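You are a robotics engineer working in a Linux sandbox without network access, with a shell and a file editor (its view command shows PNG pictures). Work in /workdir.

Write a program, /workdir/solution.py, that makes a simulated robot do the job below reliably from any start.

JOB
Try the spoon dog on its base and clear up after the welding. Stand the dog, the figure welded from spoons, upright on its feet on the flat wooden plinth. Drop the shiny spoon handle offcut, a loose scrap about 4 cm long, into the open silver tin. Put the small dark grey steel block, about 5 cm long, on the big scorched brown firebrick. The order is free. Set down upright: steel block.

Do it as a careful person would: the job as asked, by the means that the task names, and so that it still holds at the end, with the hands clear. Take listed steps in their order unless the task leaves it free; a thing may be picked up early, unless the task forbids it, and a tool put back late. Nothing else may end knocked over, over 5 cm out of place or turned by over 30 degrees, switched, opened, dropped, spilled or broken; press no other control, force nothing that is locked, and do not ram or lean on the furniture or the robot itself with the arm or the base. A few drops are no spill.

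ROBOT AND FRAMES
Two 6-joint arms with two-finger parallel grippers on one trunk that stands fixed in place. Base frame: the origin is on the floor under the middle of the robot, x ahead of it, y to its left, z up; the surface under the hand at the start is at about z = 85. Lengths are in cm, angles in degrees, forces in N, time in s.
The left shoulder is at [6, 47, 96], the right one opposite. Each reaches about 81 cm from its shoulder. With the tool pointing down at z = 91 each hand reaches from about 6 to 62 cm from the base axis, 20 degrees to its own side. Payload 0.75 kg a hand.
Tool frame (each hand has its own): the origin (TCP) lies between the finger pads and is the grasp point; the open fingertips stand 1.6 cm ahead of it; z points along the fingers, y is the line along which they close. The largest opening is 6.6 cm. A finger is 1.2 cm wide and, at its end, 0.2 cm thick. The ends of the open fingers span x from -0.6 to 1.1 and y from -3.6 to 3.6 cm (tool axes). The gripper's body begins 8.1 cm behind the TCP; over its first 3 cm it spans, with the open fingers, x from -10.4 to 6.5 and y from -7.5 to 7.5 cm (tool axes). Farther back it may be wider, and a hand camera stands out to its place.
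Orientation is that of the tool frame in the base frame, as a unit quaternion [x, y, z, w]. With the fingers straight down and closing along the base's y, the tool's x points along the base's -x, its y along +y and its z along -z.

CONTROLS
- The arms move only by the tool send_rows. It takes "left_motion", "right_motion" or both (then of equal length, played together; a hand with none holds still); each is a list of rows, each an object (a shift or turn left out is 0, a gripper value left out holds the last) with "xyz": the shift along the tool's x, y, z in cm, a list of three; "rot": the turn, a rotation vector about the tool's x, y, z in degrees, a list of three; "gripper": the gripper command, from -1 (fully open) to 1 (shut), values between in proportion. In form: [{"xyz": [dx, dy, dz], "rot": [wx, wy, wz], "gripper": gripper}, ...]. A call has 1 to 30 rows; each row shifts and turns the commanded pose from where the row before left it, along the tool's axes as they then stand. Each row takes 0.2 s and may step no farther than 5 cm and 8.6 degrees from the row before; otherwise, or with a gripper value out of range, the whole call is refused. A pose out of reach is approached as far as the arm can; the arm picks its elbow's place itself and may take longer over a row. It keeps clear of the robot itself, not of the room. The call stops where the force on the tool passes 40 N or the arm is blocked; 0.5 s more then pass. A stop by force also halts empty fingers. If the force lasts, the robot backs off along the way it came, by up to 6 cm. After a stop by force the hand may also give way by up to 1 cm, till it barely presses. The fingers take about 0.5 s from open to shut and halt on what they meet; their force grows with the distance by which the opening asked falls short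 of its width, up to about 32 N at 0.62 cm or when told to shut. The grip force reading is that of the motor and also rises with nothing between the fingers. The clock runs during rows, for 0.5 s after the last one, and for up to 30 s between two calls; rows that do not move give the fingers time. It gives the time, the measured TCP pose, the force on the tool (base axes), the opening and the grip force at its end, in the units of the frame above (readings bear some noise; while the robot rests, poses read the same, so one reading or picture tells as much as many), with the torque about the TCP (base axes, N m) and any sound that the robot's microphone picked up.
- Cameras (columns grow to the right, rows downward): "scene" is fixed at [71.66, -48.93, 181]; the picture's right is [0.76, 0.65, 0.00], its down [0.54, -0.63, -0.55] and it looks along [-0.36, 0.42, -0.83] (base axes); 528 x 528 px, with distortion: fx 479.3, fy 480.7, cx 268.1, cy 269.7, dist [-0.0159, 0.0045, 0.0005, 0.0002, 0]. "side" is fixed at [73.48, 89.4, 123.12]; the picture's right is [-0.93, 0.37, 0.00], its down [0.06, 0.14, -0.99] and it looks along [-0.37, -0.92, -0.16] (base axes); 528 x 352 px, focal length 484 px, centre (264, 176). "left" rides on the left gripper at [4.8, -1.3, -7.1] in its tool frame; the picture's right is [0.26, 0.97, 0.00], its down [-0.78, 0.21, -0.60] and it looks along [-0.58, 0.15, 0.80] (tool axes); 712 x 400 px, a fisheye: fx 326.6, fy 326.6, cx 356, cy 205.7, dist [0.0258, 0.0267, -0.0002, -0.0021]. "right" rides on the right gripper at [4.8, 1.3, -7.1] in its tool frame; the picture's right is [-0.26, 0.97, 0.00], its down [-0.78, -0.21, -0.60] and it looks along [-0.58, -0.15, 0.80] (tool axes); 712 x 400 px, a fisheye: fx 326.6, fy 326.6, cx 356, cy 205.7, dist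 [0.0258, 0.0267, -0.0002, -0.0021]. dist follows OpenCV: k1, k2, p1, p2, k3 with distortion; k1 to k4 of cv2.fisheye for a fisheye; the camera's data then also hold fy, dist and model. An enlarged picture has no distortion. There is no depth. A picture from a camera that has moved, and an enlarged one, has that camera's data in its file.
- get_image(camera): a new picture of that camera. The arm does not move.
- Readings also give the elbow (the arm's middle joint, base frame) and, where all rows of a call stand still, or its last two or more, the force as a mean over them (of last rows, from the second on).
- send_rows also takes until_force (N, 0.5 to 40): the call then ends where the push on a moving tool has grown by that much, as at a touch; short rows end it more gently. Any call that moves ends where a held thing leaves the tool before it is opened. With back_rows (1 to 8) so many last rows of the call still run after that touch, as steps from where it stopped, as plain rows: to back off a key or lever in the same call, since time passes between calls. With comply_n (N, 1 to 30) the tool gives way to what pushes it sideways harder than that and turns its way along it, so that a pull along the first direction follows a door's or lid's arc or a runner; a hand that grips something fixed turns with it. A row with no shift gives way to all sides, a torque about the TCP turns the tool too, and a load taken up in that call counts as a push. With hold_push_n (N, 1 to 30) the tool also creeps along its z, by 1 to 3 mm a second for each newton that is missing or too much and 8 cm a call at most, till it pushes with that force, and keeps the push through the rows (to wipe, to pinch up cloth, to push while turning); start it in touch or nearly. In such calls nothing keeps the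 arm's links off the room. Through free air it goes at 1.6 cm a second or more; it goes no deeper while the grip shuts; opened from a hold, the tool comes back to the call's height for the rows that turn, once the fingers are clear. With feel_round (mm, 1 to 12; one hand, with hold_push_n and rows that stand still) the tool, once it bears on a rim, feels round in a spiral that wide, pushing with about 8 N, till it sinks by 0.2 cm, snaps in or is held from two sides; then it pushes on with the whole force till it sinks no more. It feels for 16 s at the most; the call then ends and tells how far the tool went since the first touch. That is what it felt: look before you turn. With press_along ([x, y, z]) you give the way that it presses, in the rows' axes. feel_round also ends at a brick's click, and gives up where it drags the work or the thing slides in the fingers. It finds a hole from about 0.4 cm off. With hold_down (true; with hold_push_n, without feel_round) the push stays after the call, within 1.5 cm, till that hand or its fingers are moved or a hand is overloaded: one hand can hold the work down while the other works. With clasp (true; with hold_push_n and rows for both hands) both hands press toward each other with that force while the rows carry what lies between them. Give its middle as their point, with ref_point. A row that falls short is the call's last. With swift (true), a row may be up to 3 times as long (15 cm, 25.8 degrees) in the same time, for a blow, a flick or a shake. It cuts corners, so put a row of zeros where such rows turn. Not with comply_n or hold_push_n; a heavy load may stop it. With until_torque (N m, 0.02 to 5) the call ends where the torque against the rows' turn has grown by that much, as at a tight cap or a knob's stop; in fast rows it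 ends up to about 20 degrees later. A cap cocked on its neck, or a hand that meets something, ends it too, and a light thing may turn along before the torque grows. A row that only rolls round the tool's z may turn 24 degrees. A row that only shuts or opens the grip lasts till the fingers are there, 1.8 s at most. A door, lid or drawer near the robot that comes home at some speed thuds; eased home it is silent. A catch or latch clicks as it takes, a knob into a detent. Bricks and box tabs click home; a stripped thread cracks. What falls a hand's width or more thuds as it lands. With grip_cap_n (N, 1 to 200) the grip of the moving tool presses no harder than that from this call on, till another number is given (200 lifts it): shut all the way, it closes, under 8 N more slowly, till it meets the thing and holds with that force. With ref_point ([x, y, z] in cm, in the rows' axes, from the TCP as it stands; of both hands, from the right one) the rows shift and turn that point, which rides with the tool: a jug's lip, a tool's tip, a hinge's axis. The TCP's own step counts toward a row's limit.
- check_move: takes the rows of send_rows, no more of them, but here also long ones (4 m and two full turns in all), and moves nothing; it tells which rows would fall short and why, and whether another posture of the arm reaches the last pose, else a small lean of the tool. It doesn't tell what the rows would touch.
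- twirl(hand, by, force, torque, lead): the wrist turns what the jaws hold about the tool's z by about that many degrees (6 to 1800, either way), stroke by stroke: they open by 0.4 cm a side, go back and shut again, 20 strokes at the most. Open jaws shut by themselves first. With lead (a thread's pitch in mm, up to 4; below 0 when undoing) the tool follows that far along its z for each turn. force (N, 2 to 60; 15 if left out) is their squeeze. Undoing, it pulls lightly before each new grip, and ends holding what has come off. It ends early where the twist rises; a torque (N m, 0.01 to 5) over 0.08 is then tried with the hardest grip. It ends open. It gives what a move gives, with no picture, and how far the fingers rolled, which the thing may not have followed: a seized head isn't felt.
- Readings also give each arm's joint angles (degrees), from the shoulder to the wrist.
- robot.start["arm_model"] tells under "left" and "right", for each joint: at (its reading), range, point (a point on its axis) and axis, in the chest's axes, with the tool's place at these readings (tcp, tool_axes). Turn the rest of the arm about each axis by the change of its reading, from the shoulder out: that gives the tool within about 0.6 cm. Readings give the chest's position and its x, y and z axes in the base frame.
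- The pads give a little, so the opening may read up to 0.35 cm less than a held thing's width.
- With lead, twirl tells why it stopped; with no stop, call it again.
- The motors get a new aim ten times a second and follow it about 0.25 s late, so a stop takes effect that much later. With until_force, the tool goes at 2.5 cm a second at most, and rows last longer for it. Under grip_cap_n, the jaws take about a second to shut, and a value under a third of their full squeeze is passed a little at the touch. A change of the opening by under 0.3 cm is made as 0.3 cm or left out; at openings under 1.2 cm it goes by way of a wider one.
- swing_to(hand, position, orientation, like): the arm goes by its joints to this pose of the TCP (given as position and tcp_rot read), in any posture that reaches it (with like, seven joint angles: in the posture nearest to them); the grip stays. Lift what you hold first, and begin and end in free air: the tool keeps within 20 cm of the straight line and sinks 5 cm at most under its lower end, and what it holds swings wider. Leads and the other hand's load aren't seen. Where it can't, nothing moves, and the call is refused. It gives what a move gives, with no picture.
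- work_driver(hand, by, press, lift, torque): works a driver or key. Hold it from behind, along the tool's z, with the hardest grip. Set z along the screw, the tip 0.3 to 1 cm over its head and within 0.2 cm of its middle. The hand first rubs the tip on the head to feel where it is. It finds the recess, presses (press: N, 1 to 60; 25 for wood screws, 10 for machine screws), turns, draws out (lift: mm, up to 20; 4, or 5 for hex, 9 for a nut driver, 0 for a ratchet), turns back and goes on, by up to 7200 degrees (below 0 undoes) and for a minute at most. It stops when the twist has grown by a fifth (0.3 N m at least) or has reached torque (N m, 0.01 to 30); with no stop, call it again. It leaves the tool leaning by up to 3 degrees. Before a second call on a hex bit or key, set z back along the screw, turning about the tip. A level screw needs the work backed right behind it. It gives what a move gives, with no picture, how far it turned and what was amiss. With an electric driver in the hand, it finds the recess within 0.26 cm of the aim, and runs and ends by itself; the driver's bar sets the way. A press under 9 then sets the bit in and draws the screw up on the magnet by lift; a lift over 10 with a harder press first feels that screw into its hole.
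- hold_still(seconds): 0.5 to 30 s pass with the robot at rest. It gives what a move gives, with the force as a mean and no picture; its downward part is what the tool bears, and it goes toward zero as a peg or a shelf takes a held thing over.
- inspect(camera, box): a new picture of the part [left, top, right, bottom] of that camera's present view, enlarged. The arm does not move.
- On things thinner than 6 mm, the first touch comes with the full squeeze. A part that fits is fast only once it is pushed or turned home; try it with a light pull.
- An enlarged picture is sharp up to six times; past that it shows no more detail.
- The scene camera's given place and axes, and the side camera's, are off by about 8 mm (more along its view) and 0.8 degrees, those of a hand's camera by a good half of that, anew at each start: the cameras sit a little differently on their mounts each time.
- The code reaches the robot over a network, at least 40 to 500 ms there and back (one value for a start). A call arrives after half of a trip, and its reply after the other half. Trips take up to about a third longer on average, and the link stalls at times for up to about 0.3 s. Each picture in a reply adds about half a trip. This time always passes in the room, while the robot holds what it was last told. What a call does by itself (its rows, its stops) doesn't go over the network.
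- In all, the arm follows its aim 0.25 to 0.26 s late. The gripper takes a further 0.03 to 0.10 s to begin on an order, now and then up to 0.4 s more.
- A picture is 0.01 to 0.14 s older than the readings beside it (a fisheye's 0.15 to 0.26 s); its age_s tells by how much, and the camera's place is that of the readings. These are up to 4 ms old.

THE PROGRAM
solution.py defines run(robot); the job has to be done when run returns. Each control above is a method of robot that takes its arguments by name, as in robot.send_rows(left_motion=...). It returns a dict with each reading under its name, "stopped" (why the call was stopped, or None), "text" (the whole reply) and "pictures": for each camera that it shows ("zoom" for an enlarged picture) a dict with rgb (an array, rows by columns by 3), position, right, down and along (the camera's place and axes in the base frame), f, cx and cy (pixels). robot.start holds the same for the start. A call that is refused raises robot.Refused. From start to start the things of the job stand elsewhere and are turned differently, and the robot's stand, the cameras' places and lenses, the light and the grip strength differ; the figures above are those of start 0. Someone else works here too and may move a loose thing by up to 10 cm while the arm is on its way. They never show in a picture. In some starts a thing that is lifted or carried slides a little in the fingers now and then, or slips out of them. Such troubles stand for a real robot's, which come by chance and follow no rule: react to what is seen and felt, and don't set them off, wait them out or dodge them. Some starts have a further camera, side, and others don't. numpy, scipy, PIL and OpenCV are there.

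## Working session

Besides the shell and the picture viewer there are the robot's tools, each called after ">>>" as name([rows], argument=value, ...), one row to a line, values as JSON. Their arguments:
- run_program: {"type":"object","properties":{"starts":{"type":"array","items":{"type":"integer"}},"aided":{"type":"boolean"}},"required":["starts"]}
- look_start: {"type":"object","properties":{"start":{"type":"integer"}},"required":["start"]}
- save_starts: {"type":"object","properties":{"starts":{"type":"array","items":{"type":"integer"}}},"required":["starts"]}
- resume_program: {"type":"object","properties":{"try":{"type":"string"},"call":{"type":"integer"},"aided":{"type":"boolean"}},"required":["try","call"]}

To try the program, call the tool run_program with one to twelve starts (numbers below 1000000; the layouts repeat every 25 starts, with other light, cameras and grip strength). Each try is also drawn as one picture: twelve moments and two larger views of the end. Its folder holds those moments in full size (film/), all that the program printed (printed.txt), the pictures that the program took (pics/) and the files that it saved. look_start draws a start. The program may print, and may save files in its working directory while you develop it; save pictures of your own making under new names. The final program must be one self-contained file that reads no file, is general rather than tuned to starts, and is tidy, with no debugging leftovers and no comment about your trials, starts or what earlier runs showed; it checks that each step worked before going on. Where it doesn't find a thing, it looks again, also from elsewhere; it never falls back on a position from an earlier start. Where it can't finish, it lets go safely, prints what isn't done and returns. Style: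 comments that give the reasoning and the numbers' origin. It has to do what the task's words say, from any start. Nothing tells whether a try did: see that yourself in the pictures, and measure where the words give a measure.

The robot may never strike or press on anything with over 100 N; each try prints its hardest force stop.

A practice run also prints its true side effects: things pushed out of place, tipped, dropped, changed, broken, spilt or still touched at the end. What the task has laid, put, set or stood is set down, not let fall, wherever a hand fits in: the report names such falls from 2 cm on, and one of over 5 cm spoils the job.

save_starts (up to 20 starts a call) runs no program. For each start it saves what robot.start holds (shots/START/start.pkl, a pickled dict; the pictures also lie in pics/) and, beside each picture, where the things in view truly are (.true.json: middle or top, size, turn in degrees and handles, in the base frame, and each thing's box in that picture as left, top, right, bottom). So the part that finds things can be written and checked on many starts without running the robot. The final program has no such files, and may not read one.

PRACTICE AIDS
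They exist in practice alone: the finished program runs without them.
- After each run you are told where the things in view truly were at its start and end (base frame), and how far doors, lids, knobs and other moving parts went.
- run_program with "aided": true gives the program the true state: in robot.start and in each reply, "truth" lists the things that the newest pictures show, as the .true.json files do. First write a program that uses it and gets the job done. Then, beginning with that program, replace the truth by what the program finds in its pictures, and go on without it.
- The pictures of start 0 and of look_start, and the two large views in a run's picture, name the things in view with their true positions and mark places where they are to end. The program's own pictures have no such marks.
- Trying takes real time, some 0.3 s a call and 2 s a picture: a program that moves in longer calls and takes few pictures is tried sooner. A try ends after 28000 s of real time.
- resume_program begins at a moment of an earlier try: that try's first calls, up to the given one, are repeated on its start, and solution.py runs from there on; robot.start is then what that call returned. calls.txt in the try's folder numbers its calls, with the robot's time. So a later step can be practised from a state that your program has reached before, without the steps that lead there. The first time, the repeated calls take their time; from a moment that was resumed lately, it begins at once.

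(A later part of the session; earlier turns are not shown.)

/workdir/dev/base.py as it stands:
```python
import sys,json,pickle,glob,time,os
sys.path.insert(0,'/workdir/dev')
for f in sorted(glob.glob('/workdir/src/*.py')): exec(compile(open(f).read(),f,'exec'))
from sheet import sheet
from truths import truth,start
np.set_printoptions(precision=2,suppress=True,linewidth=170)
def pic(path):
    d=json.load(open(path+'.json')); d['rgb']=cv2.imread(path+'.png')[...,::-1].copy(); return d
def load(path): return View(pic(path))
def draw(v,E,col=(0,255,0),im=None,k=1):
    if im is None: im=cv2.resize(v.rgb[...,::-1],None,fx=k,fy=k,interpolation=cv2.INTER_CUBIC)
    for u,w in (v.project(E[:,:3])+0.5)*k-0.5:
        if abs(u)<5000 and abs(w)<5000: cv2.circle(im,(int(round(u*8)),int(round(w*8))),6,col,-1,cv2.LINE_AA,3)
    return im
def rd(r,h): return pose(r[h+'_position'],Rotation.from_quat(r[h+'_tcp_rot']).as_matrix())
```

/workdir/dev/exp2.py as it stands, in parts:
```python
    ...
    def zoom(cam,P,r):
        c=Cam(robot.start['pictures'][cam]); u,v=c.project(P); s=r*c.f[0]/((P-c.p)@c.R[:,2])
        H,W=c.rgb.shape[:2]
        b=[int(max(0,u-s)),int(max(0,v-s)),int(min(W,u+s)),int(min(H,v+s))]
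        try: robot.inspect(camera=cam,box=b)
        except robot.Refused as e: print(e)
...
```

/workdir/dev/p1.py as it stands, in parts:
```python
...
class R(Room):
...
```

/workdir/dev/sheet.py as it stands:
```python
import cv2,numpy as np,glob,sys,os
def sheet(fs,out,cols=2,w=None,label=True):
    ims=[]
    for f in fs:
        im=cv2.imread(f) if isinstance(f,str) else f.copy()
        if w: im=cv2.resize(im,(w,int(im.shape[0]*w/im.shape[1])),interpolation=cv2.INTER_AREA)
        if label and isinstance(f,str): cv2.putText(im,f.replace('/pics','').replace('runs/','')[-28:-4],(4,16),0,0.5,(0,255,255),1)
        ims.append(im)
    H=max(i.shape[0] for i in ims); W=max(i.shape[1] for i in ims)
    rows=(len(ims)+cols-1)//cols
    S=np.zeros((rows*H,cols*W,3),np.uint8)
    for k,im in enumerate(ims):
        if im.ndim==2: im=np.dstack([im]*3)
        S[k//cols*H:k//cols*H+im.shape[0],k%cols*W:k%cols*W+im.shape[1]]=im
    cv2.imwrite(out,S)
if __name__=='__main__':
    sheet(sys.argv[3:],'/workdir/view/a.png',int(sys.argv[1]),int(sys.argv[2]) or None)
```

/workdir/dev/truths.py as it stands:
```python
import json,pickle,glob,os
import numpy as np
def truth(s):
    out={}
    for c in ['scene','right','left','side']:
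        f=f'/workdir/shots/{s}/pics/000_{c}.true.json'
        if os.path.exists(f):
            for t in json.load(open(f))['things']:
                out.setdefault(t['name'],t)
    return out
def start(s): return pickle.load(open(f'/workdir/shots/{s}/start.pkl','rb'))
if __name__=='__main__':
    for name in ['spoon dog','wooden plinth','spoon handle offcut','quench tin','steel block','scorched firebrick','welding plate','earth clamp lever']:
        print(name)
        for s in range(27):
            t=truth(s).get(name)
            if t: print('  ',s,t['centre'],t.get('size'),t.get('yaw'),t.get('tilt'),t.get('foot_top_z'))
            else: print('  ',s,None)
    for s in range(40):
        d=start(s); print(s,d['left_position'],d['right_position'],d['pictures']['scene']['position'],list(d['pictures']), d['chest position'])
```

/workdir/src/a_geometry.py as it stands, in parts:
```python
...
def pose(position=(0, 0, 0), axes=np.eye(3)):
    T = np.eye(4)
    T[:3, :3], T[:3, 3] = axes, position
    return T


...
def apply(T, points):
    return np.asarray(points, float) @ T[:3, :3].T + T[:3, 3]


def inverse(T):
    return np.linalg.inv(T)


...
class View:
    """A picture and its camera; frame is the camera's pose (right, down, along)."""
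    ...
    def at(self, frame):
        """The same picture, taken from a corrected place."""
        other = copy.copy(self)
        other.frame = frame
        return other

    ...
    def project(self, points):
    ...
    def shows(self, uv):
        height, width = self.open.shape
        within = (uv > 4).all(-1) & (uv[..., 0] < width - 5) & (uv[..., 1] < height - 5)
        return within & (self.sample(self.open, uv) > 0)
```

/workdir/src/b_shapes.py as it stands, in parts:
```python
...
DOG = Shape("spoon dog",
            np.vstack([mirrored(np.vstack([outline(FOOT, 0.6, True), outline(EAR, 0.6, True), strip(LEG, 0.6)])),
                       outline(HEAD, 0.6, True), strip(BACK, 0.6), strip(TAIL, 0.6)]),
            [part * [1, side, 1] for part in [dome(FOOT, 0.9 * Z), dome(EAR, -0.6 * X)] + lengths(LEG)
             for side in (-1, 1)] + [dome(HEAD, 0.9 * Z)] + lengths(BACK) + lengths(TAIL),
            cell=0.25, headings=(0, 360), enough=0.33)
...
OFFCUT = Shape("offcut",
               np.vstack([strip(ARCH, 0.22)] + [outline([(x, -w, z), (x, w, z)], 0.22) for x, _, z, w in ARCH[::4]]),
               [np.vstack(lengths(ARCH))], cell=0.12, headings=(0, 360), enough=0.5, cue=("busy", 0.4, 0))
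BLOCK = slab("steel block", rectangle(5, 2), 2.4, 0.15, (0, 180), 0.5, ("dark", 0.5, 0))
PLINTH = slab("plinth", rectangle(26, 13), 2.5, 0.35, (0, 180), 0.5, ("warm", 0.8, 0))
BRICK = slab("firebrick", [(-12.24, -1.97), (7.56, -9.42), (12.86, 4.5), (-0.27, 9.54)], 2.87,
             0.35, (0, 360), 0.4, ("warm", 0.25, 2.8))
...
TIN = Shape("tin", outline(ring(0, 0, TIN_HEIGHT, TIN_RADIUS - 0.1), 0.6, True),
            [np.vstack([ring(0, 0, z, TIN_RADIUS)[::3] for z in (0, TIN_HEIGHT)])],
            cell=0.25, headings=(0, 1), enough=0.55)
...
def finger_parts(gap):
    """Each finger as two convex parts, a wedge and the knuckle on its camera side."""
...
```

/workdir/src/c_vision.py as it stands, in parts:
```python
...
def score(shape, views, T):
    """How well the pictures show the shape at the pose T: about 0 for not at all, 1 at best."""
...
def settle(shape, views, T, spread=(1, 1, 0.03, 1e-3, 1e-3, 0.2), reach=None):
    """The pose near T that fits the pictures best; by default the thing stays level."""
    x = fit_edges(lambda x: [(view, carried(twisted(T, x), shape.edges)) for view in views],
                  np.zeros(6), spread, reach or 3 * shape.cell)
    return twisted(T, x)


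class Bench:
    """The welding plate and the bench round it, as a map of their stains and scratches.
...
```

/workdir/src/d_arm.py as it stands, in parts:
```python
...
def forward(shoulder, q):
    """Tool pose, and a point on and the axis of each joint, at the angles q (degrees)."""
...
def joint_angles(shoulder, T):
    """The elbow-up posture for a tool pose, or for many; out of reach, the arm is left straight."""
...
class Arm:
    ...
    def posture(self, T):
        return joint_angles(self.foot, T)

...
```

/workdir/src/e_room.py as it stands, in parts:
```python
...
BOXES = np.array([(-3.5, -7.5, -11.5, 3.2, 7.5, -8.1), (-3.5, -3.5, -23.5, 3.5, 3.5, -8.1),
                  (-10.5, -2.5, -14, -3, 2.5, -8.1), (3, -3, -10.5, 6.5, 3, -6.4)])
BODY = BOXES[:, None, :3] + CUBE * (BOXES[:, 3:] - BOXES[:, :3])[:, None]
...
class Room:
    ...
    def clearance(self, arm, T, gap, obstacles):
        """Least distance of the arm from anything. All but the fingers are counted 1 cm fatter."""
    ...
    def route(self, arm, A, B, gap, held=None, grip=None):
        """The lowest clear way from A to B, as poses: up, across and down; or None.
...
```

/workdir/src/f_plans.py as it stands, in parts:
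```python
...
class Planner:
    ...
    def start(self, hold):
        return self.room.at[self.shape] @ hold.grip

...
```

```bash
cd /workdir && cat > dev/r2.py <<'E'
from p1 import *
rec=pickle.load(open('/workdir/runs/016_start0/rec.pkl','rb'))
room=R(0); room.bench=Bench(rec[0][1]); N={s.name:s for s in (DOG,OFFCUT,BLOCK,PLINTH,BRICK,TIN)}
def state(n):
    for r in rec:
        if r[0]=='seek' and n in [v[0] for v in r[2]]: return r
r=state(86); room.at={N[k]:v for k,v in r[5].items()}
st=start(0); p=st['pictures']['right']; mount=inverse(rd(st,'right'))@View(p).frame
A0=[v for v in r[2] if v[0]==86][0][2]@inverse(mount)
r2=state(92); B0=[v for v in r2[2] if v[0]==92][0][2]@inverse(mount)
arm=room.arms[1]; arm.foot=arm.shoulder+(-.85,-1.65,0)
grip=inverse(room.at[OFFCUT])@A0
way=room.route(arm,A0,B0,1.0,OFFCUT,grip)
dog=apply(room.at[DOG],DOG.body)
print(len(way))
for T in way:
    p=apply(inverse(T),dog)
    out=np.maximum(BOXES[:, :3] - p[:, None], p[:, None] - BOXES[:, 3:]); d=np.linalg.norm(out.clip(0),axis=-1)
    e,w=forward(arm.foot,arm.posture(T))[1][2:4]
    al=((dog-e)@(w-e)/900).clip(0,1); df=np.linalg.norm(dog-e-al[:,None]*(w-e),axis=1).min()
    k=np.linalg.norm(p,axis=1).argmin()
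    print(T[:3,3],arm.posture(T).round(),'boxes',d.min(0).round(1),'fore',round(df,1),'tip',p[k].round(1),'clr',round(room.clearance(arm,T,1,dog),1))
E
cd dev && python3 r2.py | cut -c1-170
```

```text
50
[26.66 -0.27 90.61] [66. 39. 61.  0. 80. -2.] boxes [10.4 12.8 18.2 11.1] fore 14.9 tip [  8.1 -12.3   3.5] clr 8.0
[26.57 -0.47 92.58] [66. 37. 60.  0. 83. -2.] boxes [10.6 12.9 18.5 11.4] fore 15.6 tip [  7.9 -12.3   5.5] clr 8.0
[26.48 -0.67 94.55] [66. 36. 58.  0. 86. -2.] boxes [10.9 13.2 18.6 11.5] fore 16.4 tip [  7.7 -12.3   7.5] clr 8.0
[26.39 -0.87 96.52] [66. 35. 55.  0. 89. -2.] boxes [11.5 13.7 18.7 11.9] fore 17.1 tip [ 12.  -12.1   1.5] clr 8.0
[26.3  -1.06 98.49] [66. 35. 53.  0. 92. -2.] boxes [12.5 14.1 19.  12. ] fore 17.9 tip [ 11.7 -12.1   3.4] clr 8.0
[ 26.22  -1.26 100.46] [66. 35. 49.  0. 96. -2.] boxes [12.7 14.4 19.4 12.2] fore 18.7 tip [ 11.3 -13.    1.3] clr 8.0
[ 26.13  -1.46 102.43] [ 66.  35.  45.   0. 100.  -2.] boxes [13.2 14.8 20.  12.5] fore 19.3 tip [ 11.1 -13.1   3.3] clr 8.0
[ 26.04  -1.65 104.4 ] [ 66.  36.  40.   0. 104.  -2.] boxes [14.  15.5 20.7 13.1] fore 19.8 tip [ 10.9 -13.1   5.2] clr 8.0
[ 25.95  -1.85 106.37] [ 66.  37.  33.   0. 110.  -2.] boxes [15.  16.4 21.6 14. ] fore 20.0 tip [ 13.7 -12.    2.5] clr 8.0
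[ 27.17  -1.75 106.18] [ 65.  38.  33.   0. 108.  -6.] boxes [15.  16.  20.8 13.3] fore 19.4 tip [ 12.  -11.4   6.8] clr 8.0
[ 28.41  -1.69 106.01] [ 64.  38.  33.   0. 106. -10.] boxes [15.2 15.7 20.  12.7] fore 18.9 tip [13.1 -9.6  6.3] clr 8.0
[ 29.66  -1.66 105.85] [ 62.  38.  33.   0. 105. -14.] boxes [14.3 15.5 19.3 12.3] fore 18.4 tip [14.  -7.7  5.9] clr 8.0
[ 30.92  -1.66 105.7 ] [ 61.  38.  33.   0. 103. -18.] boxes [13.3 15.4 18.5 12.1] fore 17.9 tip [14.7 -5.8  5.4] clr 8.0
[ 32.18  -1.69 105.56] [ 60.  38.  33.   0. 102. -22.] boxes [12.4 15.  17.8 12. ] fore 17.4 tip [  5.3 -14.4   2.4] clr 8.0
[ 33.46  -1.76 105.43] [ 59.  39.  33.   0. 100. -26.] boxes [11.6 13.9 17.  11.9] fore 17.0 tip [  6.  -12.9   2.3] clr 8.0
[ 34.74  -1.87 105.31] [ 58.  39.  33.   0.  98. -30.] boxes [10.9 12.8 16.3 11.5] fore 16.5 tip [  6.6 -11.2   2.1] clr 8.0
[ 36.03  -2.01 105.2 ] [ 56.  39.  33.   0.  97. -34.] boxes [10.5 11.9 15.7 10.3] fore 16.1 tip [ 7.  -9.6  2. ] clr 8.0
[ 37.33  -2.18 105.11] [ 55.  39.  33.   0.  95. -38.] boxes [10.2 11.  15.   9.2] fore 15.7 tip [ 7.3 -7.9  1.8] clr 6.6
[ 38.63  -2.4  105.03] [ 54.  39.  33.   0.  94. -42.] boxes [10.  10.3 14.4  8.2] fore 15.3 tip [ 7.3 -6.3  1.6] clr 6.3
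[ 39.93  -2.65 104.95] [ 53.  40.  33.   0.  92. -46.] boxes [ 9.8  9.7 13.8  7.4] fore 15.0 tip [ 7.2 -4.7  1.4] clr 6.1
[ 41.23  -2.93 104.89] [ 52.  40.  33.   0.  90. -50.] boxes [ 9.4  9.3 13.2  6.9] fore 14.7 tip [ 6.8 -3.1  1.2] clr 5.8
[ 42.54  -3.26 104.84] [ 50.  40.  33.   0.  89. -54.] boxes [ 9.   8.9 12.7  6.7] fore 14.4 tip [ 6.3 -1.6  1. ] clr 5.2
[ 43.84  -3.62 104.8 ] [ 49.  40.  33.   0.  87. -58.] boxes [ 8.6  8.5 12.   6.4] fore 14.2 tip [ 5.6 -0.1  0.7] clr 4.5
[ 45.14  -4.02 104.77] [ 48.  41.  33.   0.  86. -62.] boxes [ 8.1  8.1 11.3  6. ] fore 14.0 tip [4.8 1.2 0.5] clr 3.6
[ 46.44  -4.46 104.75] [ 47.  41.  33.   0.  84. -66.] boxes [ 7.7  7.6 10.4  5.6] fore 13.8 tip [3.8 2.5 0.2] clr 2.6
[ 47.73  -4.94 104.74] [ 46.  41.  33.   0.  82. -70.] boxes [7.3 7.2 9.5 5.2] fore 13.6 tip [ 2.7  3.6 -0.1] clr 1.5
[ 49.02  -5.46 104.74] [ 44.  41.  33.   0.  81. -74.] boxes [6.8 6.8 8.6 4.8] fore 13.5 tip [ 1.6  4.3 -1. ] clr 2.1
[ 50.3   -6.02 104.75] [ 43.  41.  33.   0.  79. -78.] boxes [6.3 6.5 7.9 4.9] fore 13.4 tip [ 0.3  5.1 -1.4] clr 2.7
[ 51.57  -6.61 104.77] [ 42.  42.  33.   0.  78. -82.] boxes [5.8 6.3 7.4 5.1] fore 13.4 tip [1.1 3.3 4.2] clr 2.8
[ 52.83  -7.24 104.8 ] [ 41.  42.  33.   0.  76. -86.] boxes [5.4 6.3 7.1 5.3] fore 13.5 tip [0.7 3.2 4.3] clr 3.4
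[ 54.08  -7.92 104.85] [ 40.  42.  33.   0.  74. -90.] boxes [5.  6.3 6.9 5.8] fore 13.5 tip [0.2 4.  3.9] clr 3.7
[ 55.32  -8.63 104.9 ] [ 38.  42.  33.   0.  73. -94.] boxes [4.6 6.1 6.6 6.6] fore 13.7 tip [-1.4  4.5  3.5] clr 3.6
[ 56.54  -9.38 104.96] [ 37.  42.  33.   0.  71. -97.] boxes [4.2 5.9 6.2 7.6] fore 13.8 tip [-3.1  4.8  3.2] clr 3.2
[ 57.75 -10.16 105.03] [  36.   43.   33.    0.   70. -101.] boxes [3.8 5.8 5.6 8.8] fore 14.0 tip [-4.8  4.9  2.8] clr 2.8
[ 58.94 -10.99 105.11] [  35.   43.   33.    0.   68. -105.] boxes [ 4.   5.8  4.9 10.1] fore 14.3 tip [-6.5  4.8  2.4] clr 3.0
[ 60.11 -11.85 105.19] [  34.   43.   33.    0.   66. -109.] boxes [ 4.9  6.2  4.4 11.4] fore 14.6 tip [-8.2  4.4  1.9] clr 3.4
[ 61.27 -12.75 105.29] [  32.   43.   33.    0.   65. -113.] boxes [ 6.2  6.9  4.  12.8] fore 14.9 tip [-9.9  3.9  1.5] clr 3.0
[ 62.4  -13.69 105.4 ] [  31.   44.   33.    0.   63. -117.] boxes [ 7.6  7.9  3.5 14.1] fore 15.3 tip [-11.6   3.1   1. ] clr 2.5
[ 63.51 -14.66 105.51] [  30.   44.   33.    0.   62. -121.] boxes [ 9.   9.1  3.2 15.5] fore 15.6 tip [-13.2   2.2   0.4] clr 2.2
[ 64.6  -15.67 105.63] [  29.   44.   33.    0.   60. -125.] boxes [10.4 10.4  3.6 16.9] fore 16.1 tip [-14.7   1.   -0.1] clr 2.6
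[ 65.66 -16.71 105.76] [  28.   44.   33.    1.   58. -129.] boxes [11.7 11.7  4.7 18.2] fore 16.5 tip [-16.1  -0.4  -0.7] clr 3.7
[ 66.7  -17.79 105.9 ] [  27.   44.   33.    1.   57. -133.] boxes [12.9 12.9  5.9 19.4] fore 17.0 tip [-17.3  -1.9  -1.4] clr 4.9
[ 67.71 -18.9  106.05] [  25.   45.   33.    1.   55. -137.] boxes [13.9 13.9  6.9 20.4] fore 17.4 tip [-18.4  -3.7  -2.1] clr 5.9
[ 68.7  -20.04 106.2 ] [  24.   45.   33.    1.   54. -141.] boxes [14.8 14.8  7.8 21.3] fore 17.9 tip [-19.4  -5.6  -2.8] clr 6.8
[ 69.65 -21.22 106.37] [  23.   45.   33.    1.   52. -145.] boxes [15.4 15.5  8.8 22. ] fore 18.5 tip [-20.6  -6.2  -3.1] clr 7.8
[ 69.69 -21.2  104.77] [  23.   44.   38.    1.   48. -145.] boxes [14.5 14.6  8.2 21.2] fore 18.4 tip [-19.7  -6.9  -4.2] clr 7.2
[ 69.73 -21.18 103.17] [  23.   43.   42.    1.   45. -145.] boxes [13.6 13.8  7.6 20.4] fore 18.2 tip [-18.7  -7.6  -5.2] clr 6.6
[ 69.76 -21.17 101.57] [  23.   43.   45.    1.   41. -145.] boxes [12.7 13.   7.1 19.8] fore 17.9 tip [-17.7  -8.3  -6.3] clr 6.1
[ 69.8  -21.15  99.97] [  23.   43.   48.    1.   38. -145.] boxes [12.1 12.3  6.7 19.2] fore 17.6 tip [-16.7  -8.9  -7.4] clr 5.7
[ 69.84 -21.14  98.37] [  23.   44.   51.    1.   36. -145.] boxes [11.5 11.7  6.6 18.7] fore 16.9 tip [-15.7  -9.6  -8.4] clr 5.6
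```

```bash
cd /workdir && cat > dev/r3.py <<'E'
exec(open('/workdir/dev/base.py').read())
P='/workdir/runs/016_start0/pics/'
rec=pickle.load(open('/workdir/runs/016_start0/rec.pkl','rb'))
v0=rec[1][2][0]; first=sorted(glob.glob(P+'*zoom.png'))[0][:-4]
corr=v0[2]@inverse(load(first).frame)
T0=pose((71.14,-20.25,85))
for f in sorted(glob.glob(P+'*zoom.png')):
    v=load(f[:-4]); v=v.at(corr@v.frame)
    if v.shows(v.project(apply(T0,TIN.edges[:,:3]))).mean()>.9:
        T=settle(TIN,[v],T0,reach=1.5); print(f[-12:-9],T[:2,3],round(score(TIN,[v],T),2),end=' | ')
E
python3 dev/r3.py; sed -n 96,200p runs/016_start0/out.txt | grep -v "look\|seek" | cut -c1-120 | head -70
```

```text
009 [ 71.13 -20.26] 0.93 | 049 [ 71.13 -20.26] 0.93 | 116 [ 71.14 -20.24] 0.72 | 119 [ 71.17 -20.27] 0.75 | 141 [ 70.66 -21.17] 0.94 | 161 [ 70.66 -21.17] 0.94 | 180 [ 70.66 -21.17] 0.94 | 200 [ 70.66 -21.17] 0.94 | 219 [ 70.66 -21.17] 0.94 | 234 [ 70.66 -21.17] 0.94 | 243 [ 70.66 -21.17] 0.94 | 253 [ 70.66 -21.17] 0.94 | 263 [ 70.66 -21.17] 0.94 | 272 [ 70.66 -21.17] 0.94 | 281 [ 70.66 -21.17] 0.94 | 289 [ 70.66 -21.17] 0.94 | 298 [ 70.66 -21.17] 0.94 | 306 [ 70.66 -21.17] 0.94 | [132] PLAN steel block left az-0 roll0 tilt-0 cost 1.3 last [42.79  5.93 92.2 ]
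[134] travel right [ 24. -47. 114.] left [-0.43 -0.35  0.14] gap 4.01
[136] travel left [24.8  -6.98 96.32] left [-0.09 -0.25  0.8 ] gap 5.02
[138] TROUBLE the steel block is not where it should be
[141] travel left [ 24.  47. 114.] left [ 0.43 -0.89  0.1 ] gap 5.02
[142] travel right [ 25.91 -27.   113.  ] left [0.52 0.38 0.35] gap 4.01
[149] PLAN steel block left az-0 roll0 tilt-0 cost 1.3 last [42.81  5.93 92.21]
[151] travel right [ 24. -47. 114.] left [-0.43 -0.35 -0.23] gap 4.01
[153] travel left [24.8  -6.97 96.32] left [-0.01 -0.21  0.45] gap 5.02
[155] TROUBLE the steel block is not where it should be
[157]    STOP t: 325.4 None
[159] travel left [ 24.  47. 114.] left [ 0.2  -0.03  0.61] gap 5.02
[160] travel right [ 25.91 -27.   113.  ] left [ 0.36  0.2  -0.14] gap 4.01
[167] PLAN steel block left az-0 roll0 tilt-0 cost 1.3 last [42.79  5.93 92.21]
[169] travel right [ 24. -47. 114.] left [-0.34 -0.27  0.22] gap 4.01
[171] travel left [24.79 -6.96 96.32] left [-0.31 -0.66  0.59] gap 5.02
[173] TROUBLE the steel block is not where it should be
[176] travel left [ 24.  47. 114.] left [ 0.66 -0.78  0.07] gap 5.02
[177] travel right [ 25.91 -27.   113.  ] left [ 0.56  0.25 -0.19] gap 4.01
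[184] PLAN spoon dog right az-0 roll0 tilt-0 cost 0.0 last [ 37.14 -35.66 100.4 ]
[186] travel right [ 40.89 -14.96 104.91] left [-0.01 -0.03  0.3 ] gap 3.61
[188] TROUBLE the spoon dog is not where it should be
[191] travel right [ 25.91 -27.   113.  ] left [-0.04  0.06 -0.22] gap 3.61
[199] travel right [ 24. -47. 114.] left [0.18 0.06 0.01] gap 3.61
[200] travel left [ 24.19   2.86 113.  ] left [-0.11  0.01 -0.16] gap 5.02
[208] travel left [ 24.  47. 114.] left [ 0.11 -0.01  0.3 ] gap 5.02
[209] travel right [ 21.91 -13.   113.  ] left [0.31 0.3  0.01] gap 3.61
[217] travel right [ 24. -47. 114.] left [-0.48 -0.13  0.14] gap 3.61
[218] travel left [ 27.91  11.   113.  ] left [ 0.11 -0.16  0.38] gap 5.02
[226] travel left [ 24.  47. 114.] left [-0.45  0.13  0.12] gap 5.02
[227] travel right [ 27.91 -39.   113.  ] left [ 0.67  0.08 -0.1 ] gap 3.61
[235] travel right [ 34.59  -8.37 113.  ] left [-0.02 -0.25  0.21] gap 3.61
[243] travel right [ 37.91 -27.   113.  ] left [-0.15 -0.28  0.68] gap 3.61
[251] travel right [ 43.63  -9.46 113.  ] left [ 0.2   0.54 -1.13] gap 3.61
[259] travel right [ 49.91 -29.   113.  ] left [-0.36 -0.59  1.27] gap 3.61
[266] TROUBLE the spoon dog is nowhere to be seen
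[267] travel left [ 24.  47. 114.] left [-0.11 -0.06  0.14] gap 5.02
[268] travel right [ 24. -47. 114.] left [ 0.09  0.42 -0.16] gap 3.61
[268] end t 552.1
```

```bash
cd /workdir && cat > dev/r4.py <<'E'
exec(open('/workdir/dev/base.py').read())
P='/workdir/runs/016_start0/pics/'
rec=pickle.load(open('/workdir/runs/016_start0/rec.pkl','rb'))
st=start(0); p=st['pictures']['right']; mount=inverse(rd(st,'right'))@View(p).frame
def state(n):
    for r in rec:
        if r[0]=='seek' and n in [v[0] for v in r[2]]: return r
ims=[]
for n,f,gap in ((86,'108_zoom',2.3),(92,'116_zoom',1)):
    r=state(n); T=[v for v in r[2] if v[0]==n][0][2]@inverse(mount); v=load(P+f).at([v for v in r[2] if v[0]==n+1][0][2])
    im=cv2.resize((255*(v.rgb[...,::-1]/255.)**0.6).astype(np.uint8),(800,800)); k=800/v.rgb.shape[0]
    for part,c in zip(list(BODY)+finger_parts(gap),[(0,255,0),(255,0,0),(0,0,255),(0,255,255)]+[(255,0,255)]*4):
        cv2.polylines(im,[cv2.convexHull((v.project(apply(T,part))*k).astype(np.int32))],True,c,1)
    foot=np.array([6,-47,96.])+(-.85,-1.65,0); J=forward(foot,joint_angles(foot,T))[1]
    cv2.polylines(im,[(v.project(J[1:4])*k).astype(np.int32)],False,(255,255,255),1)
    ims.append(im)
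cv2.imwrite('/workdir/view/a.png',np.hstack(ims))
E
python3 dev/r4.py
```

```text
(no output)
```

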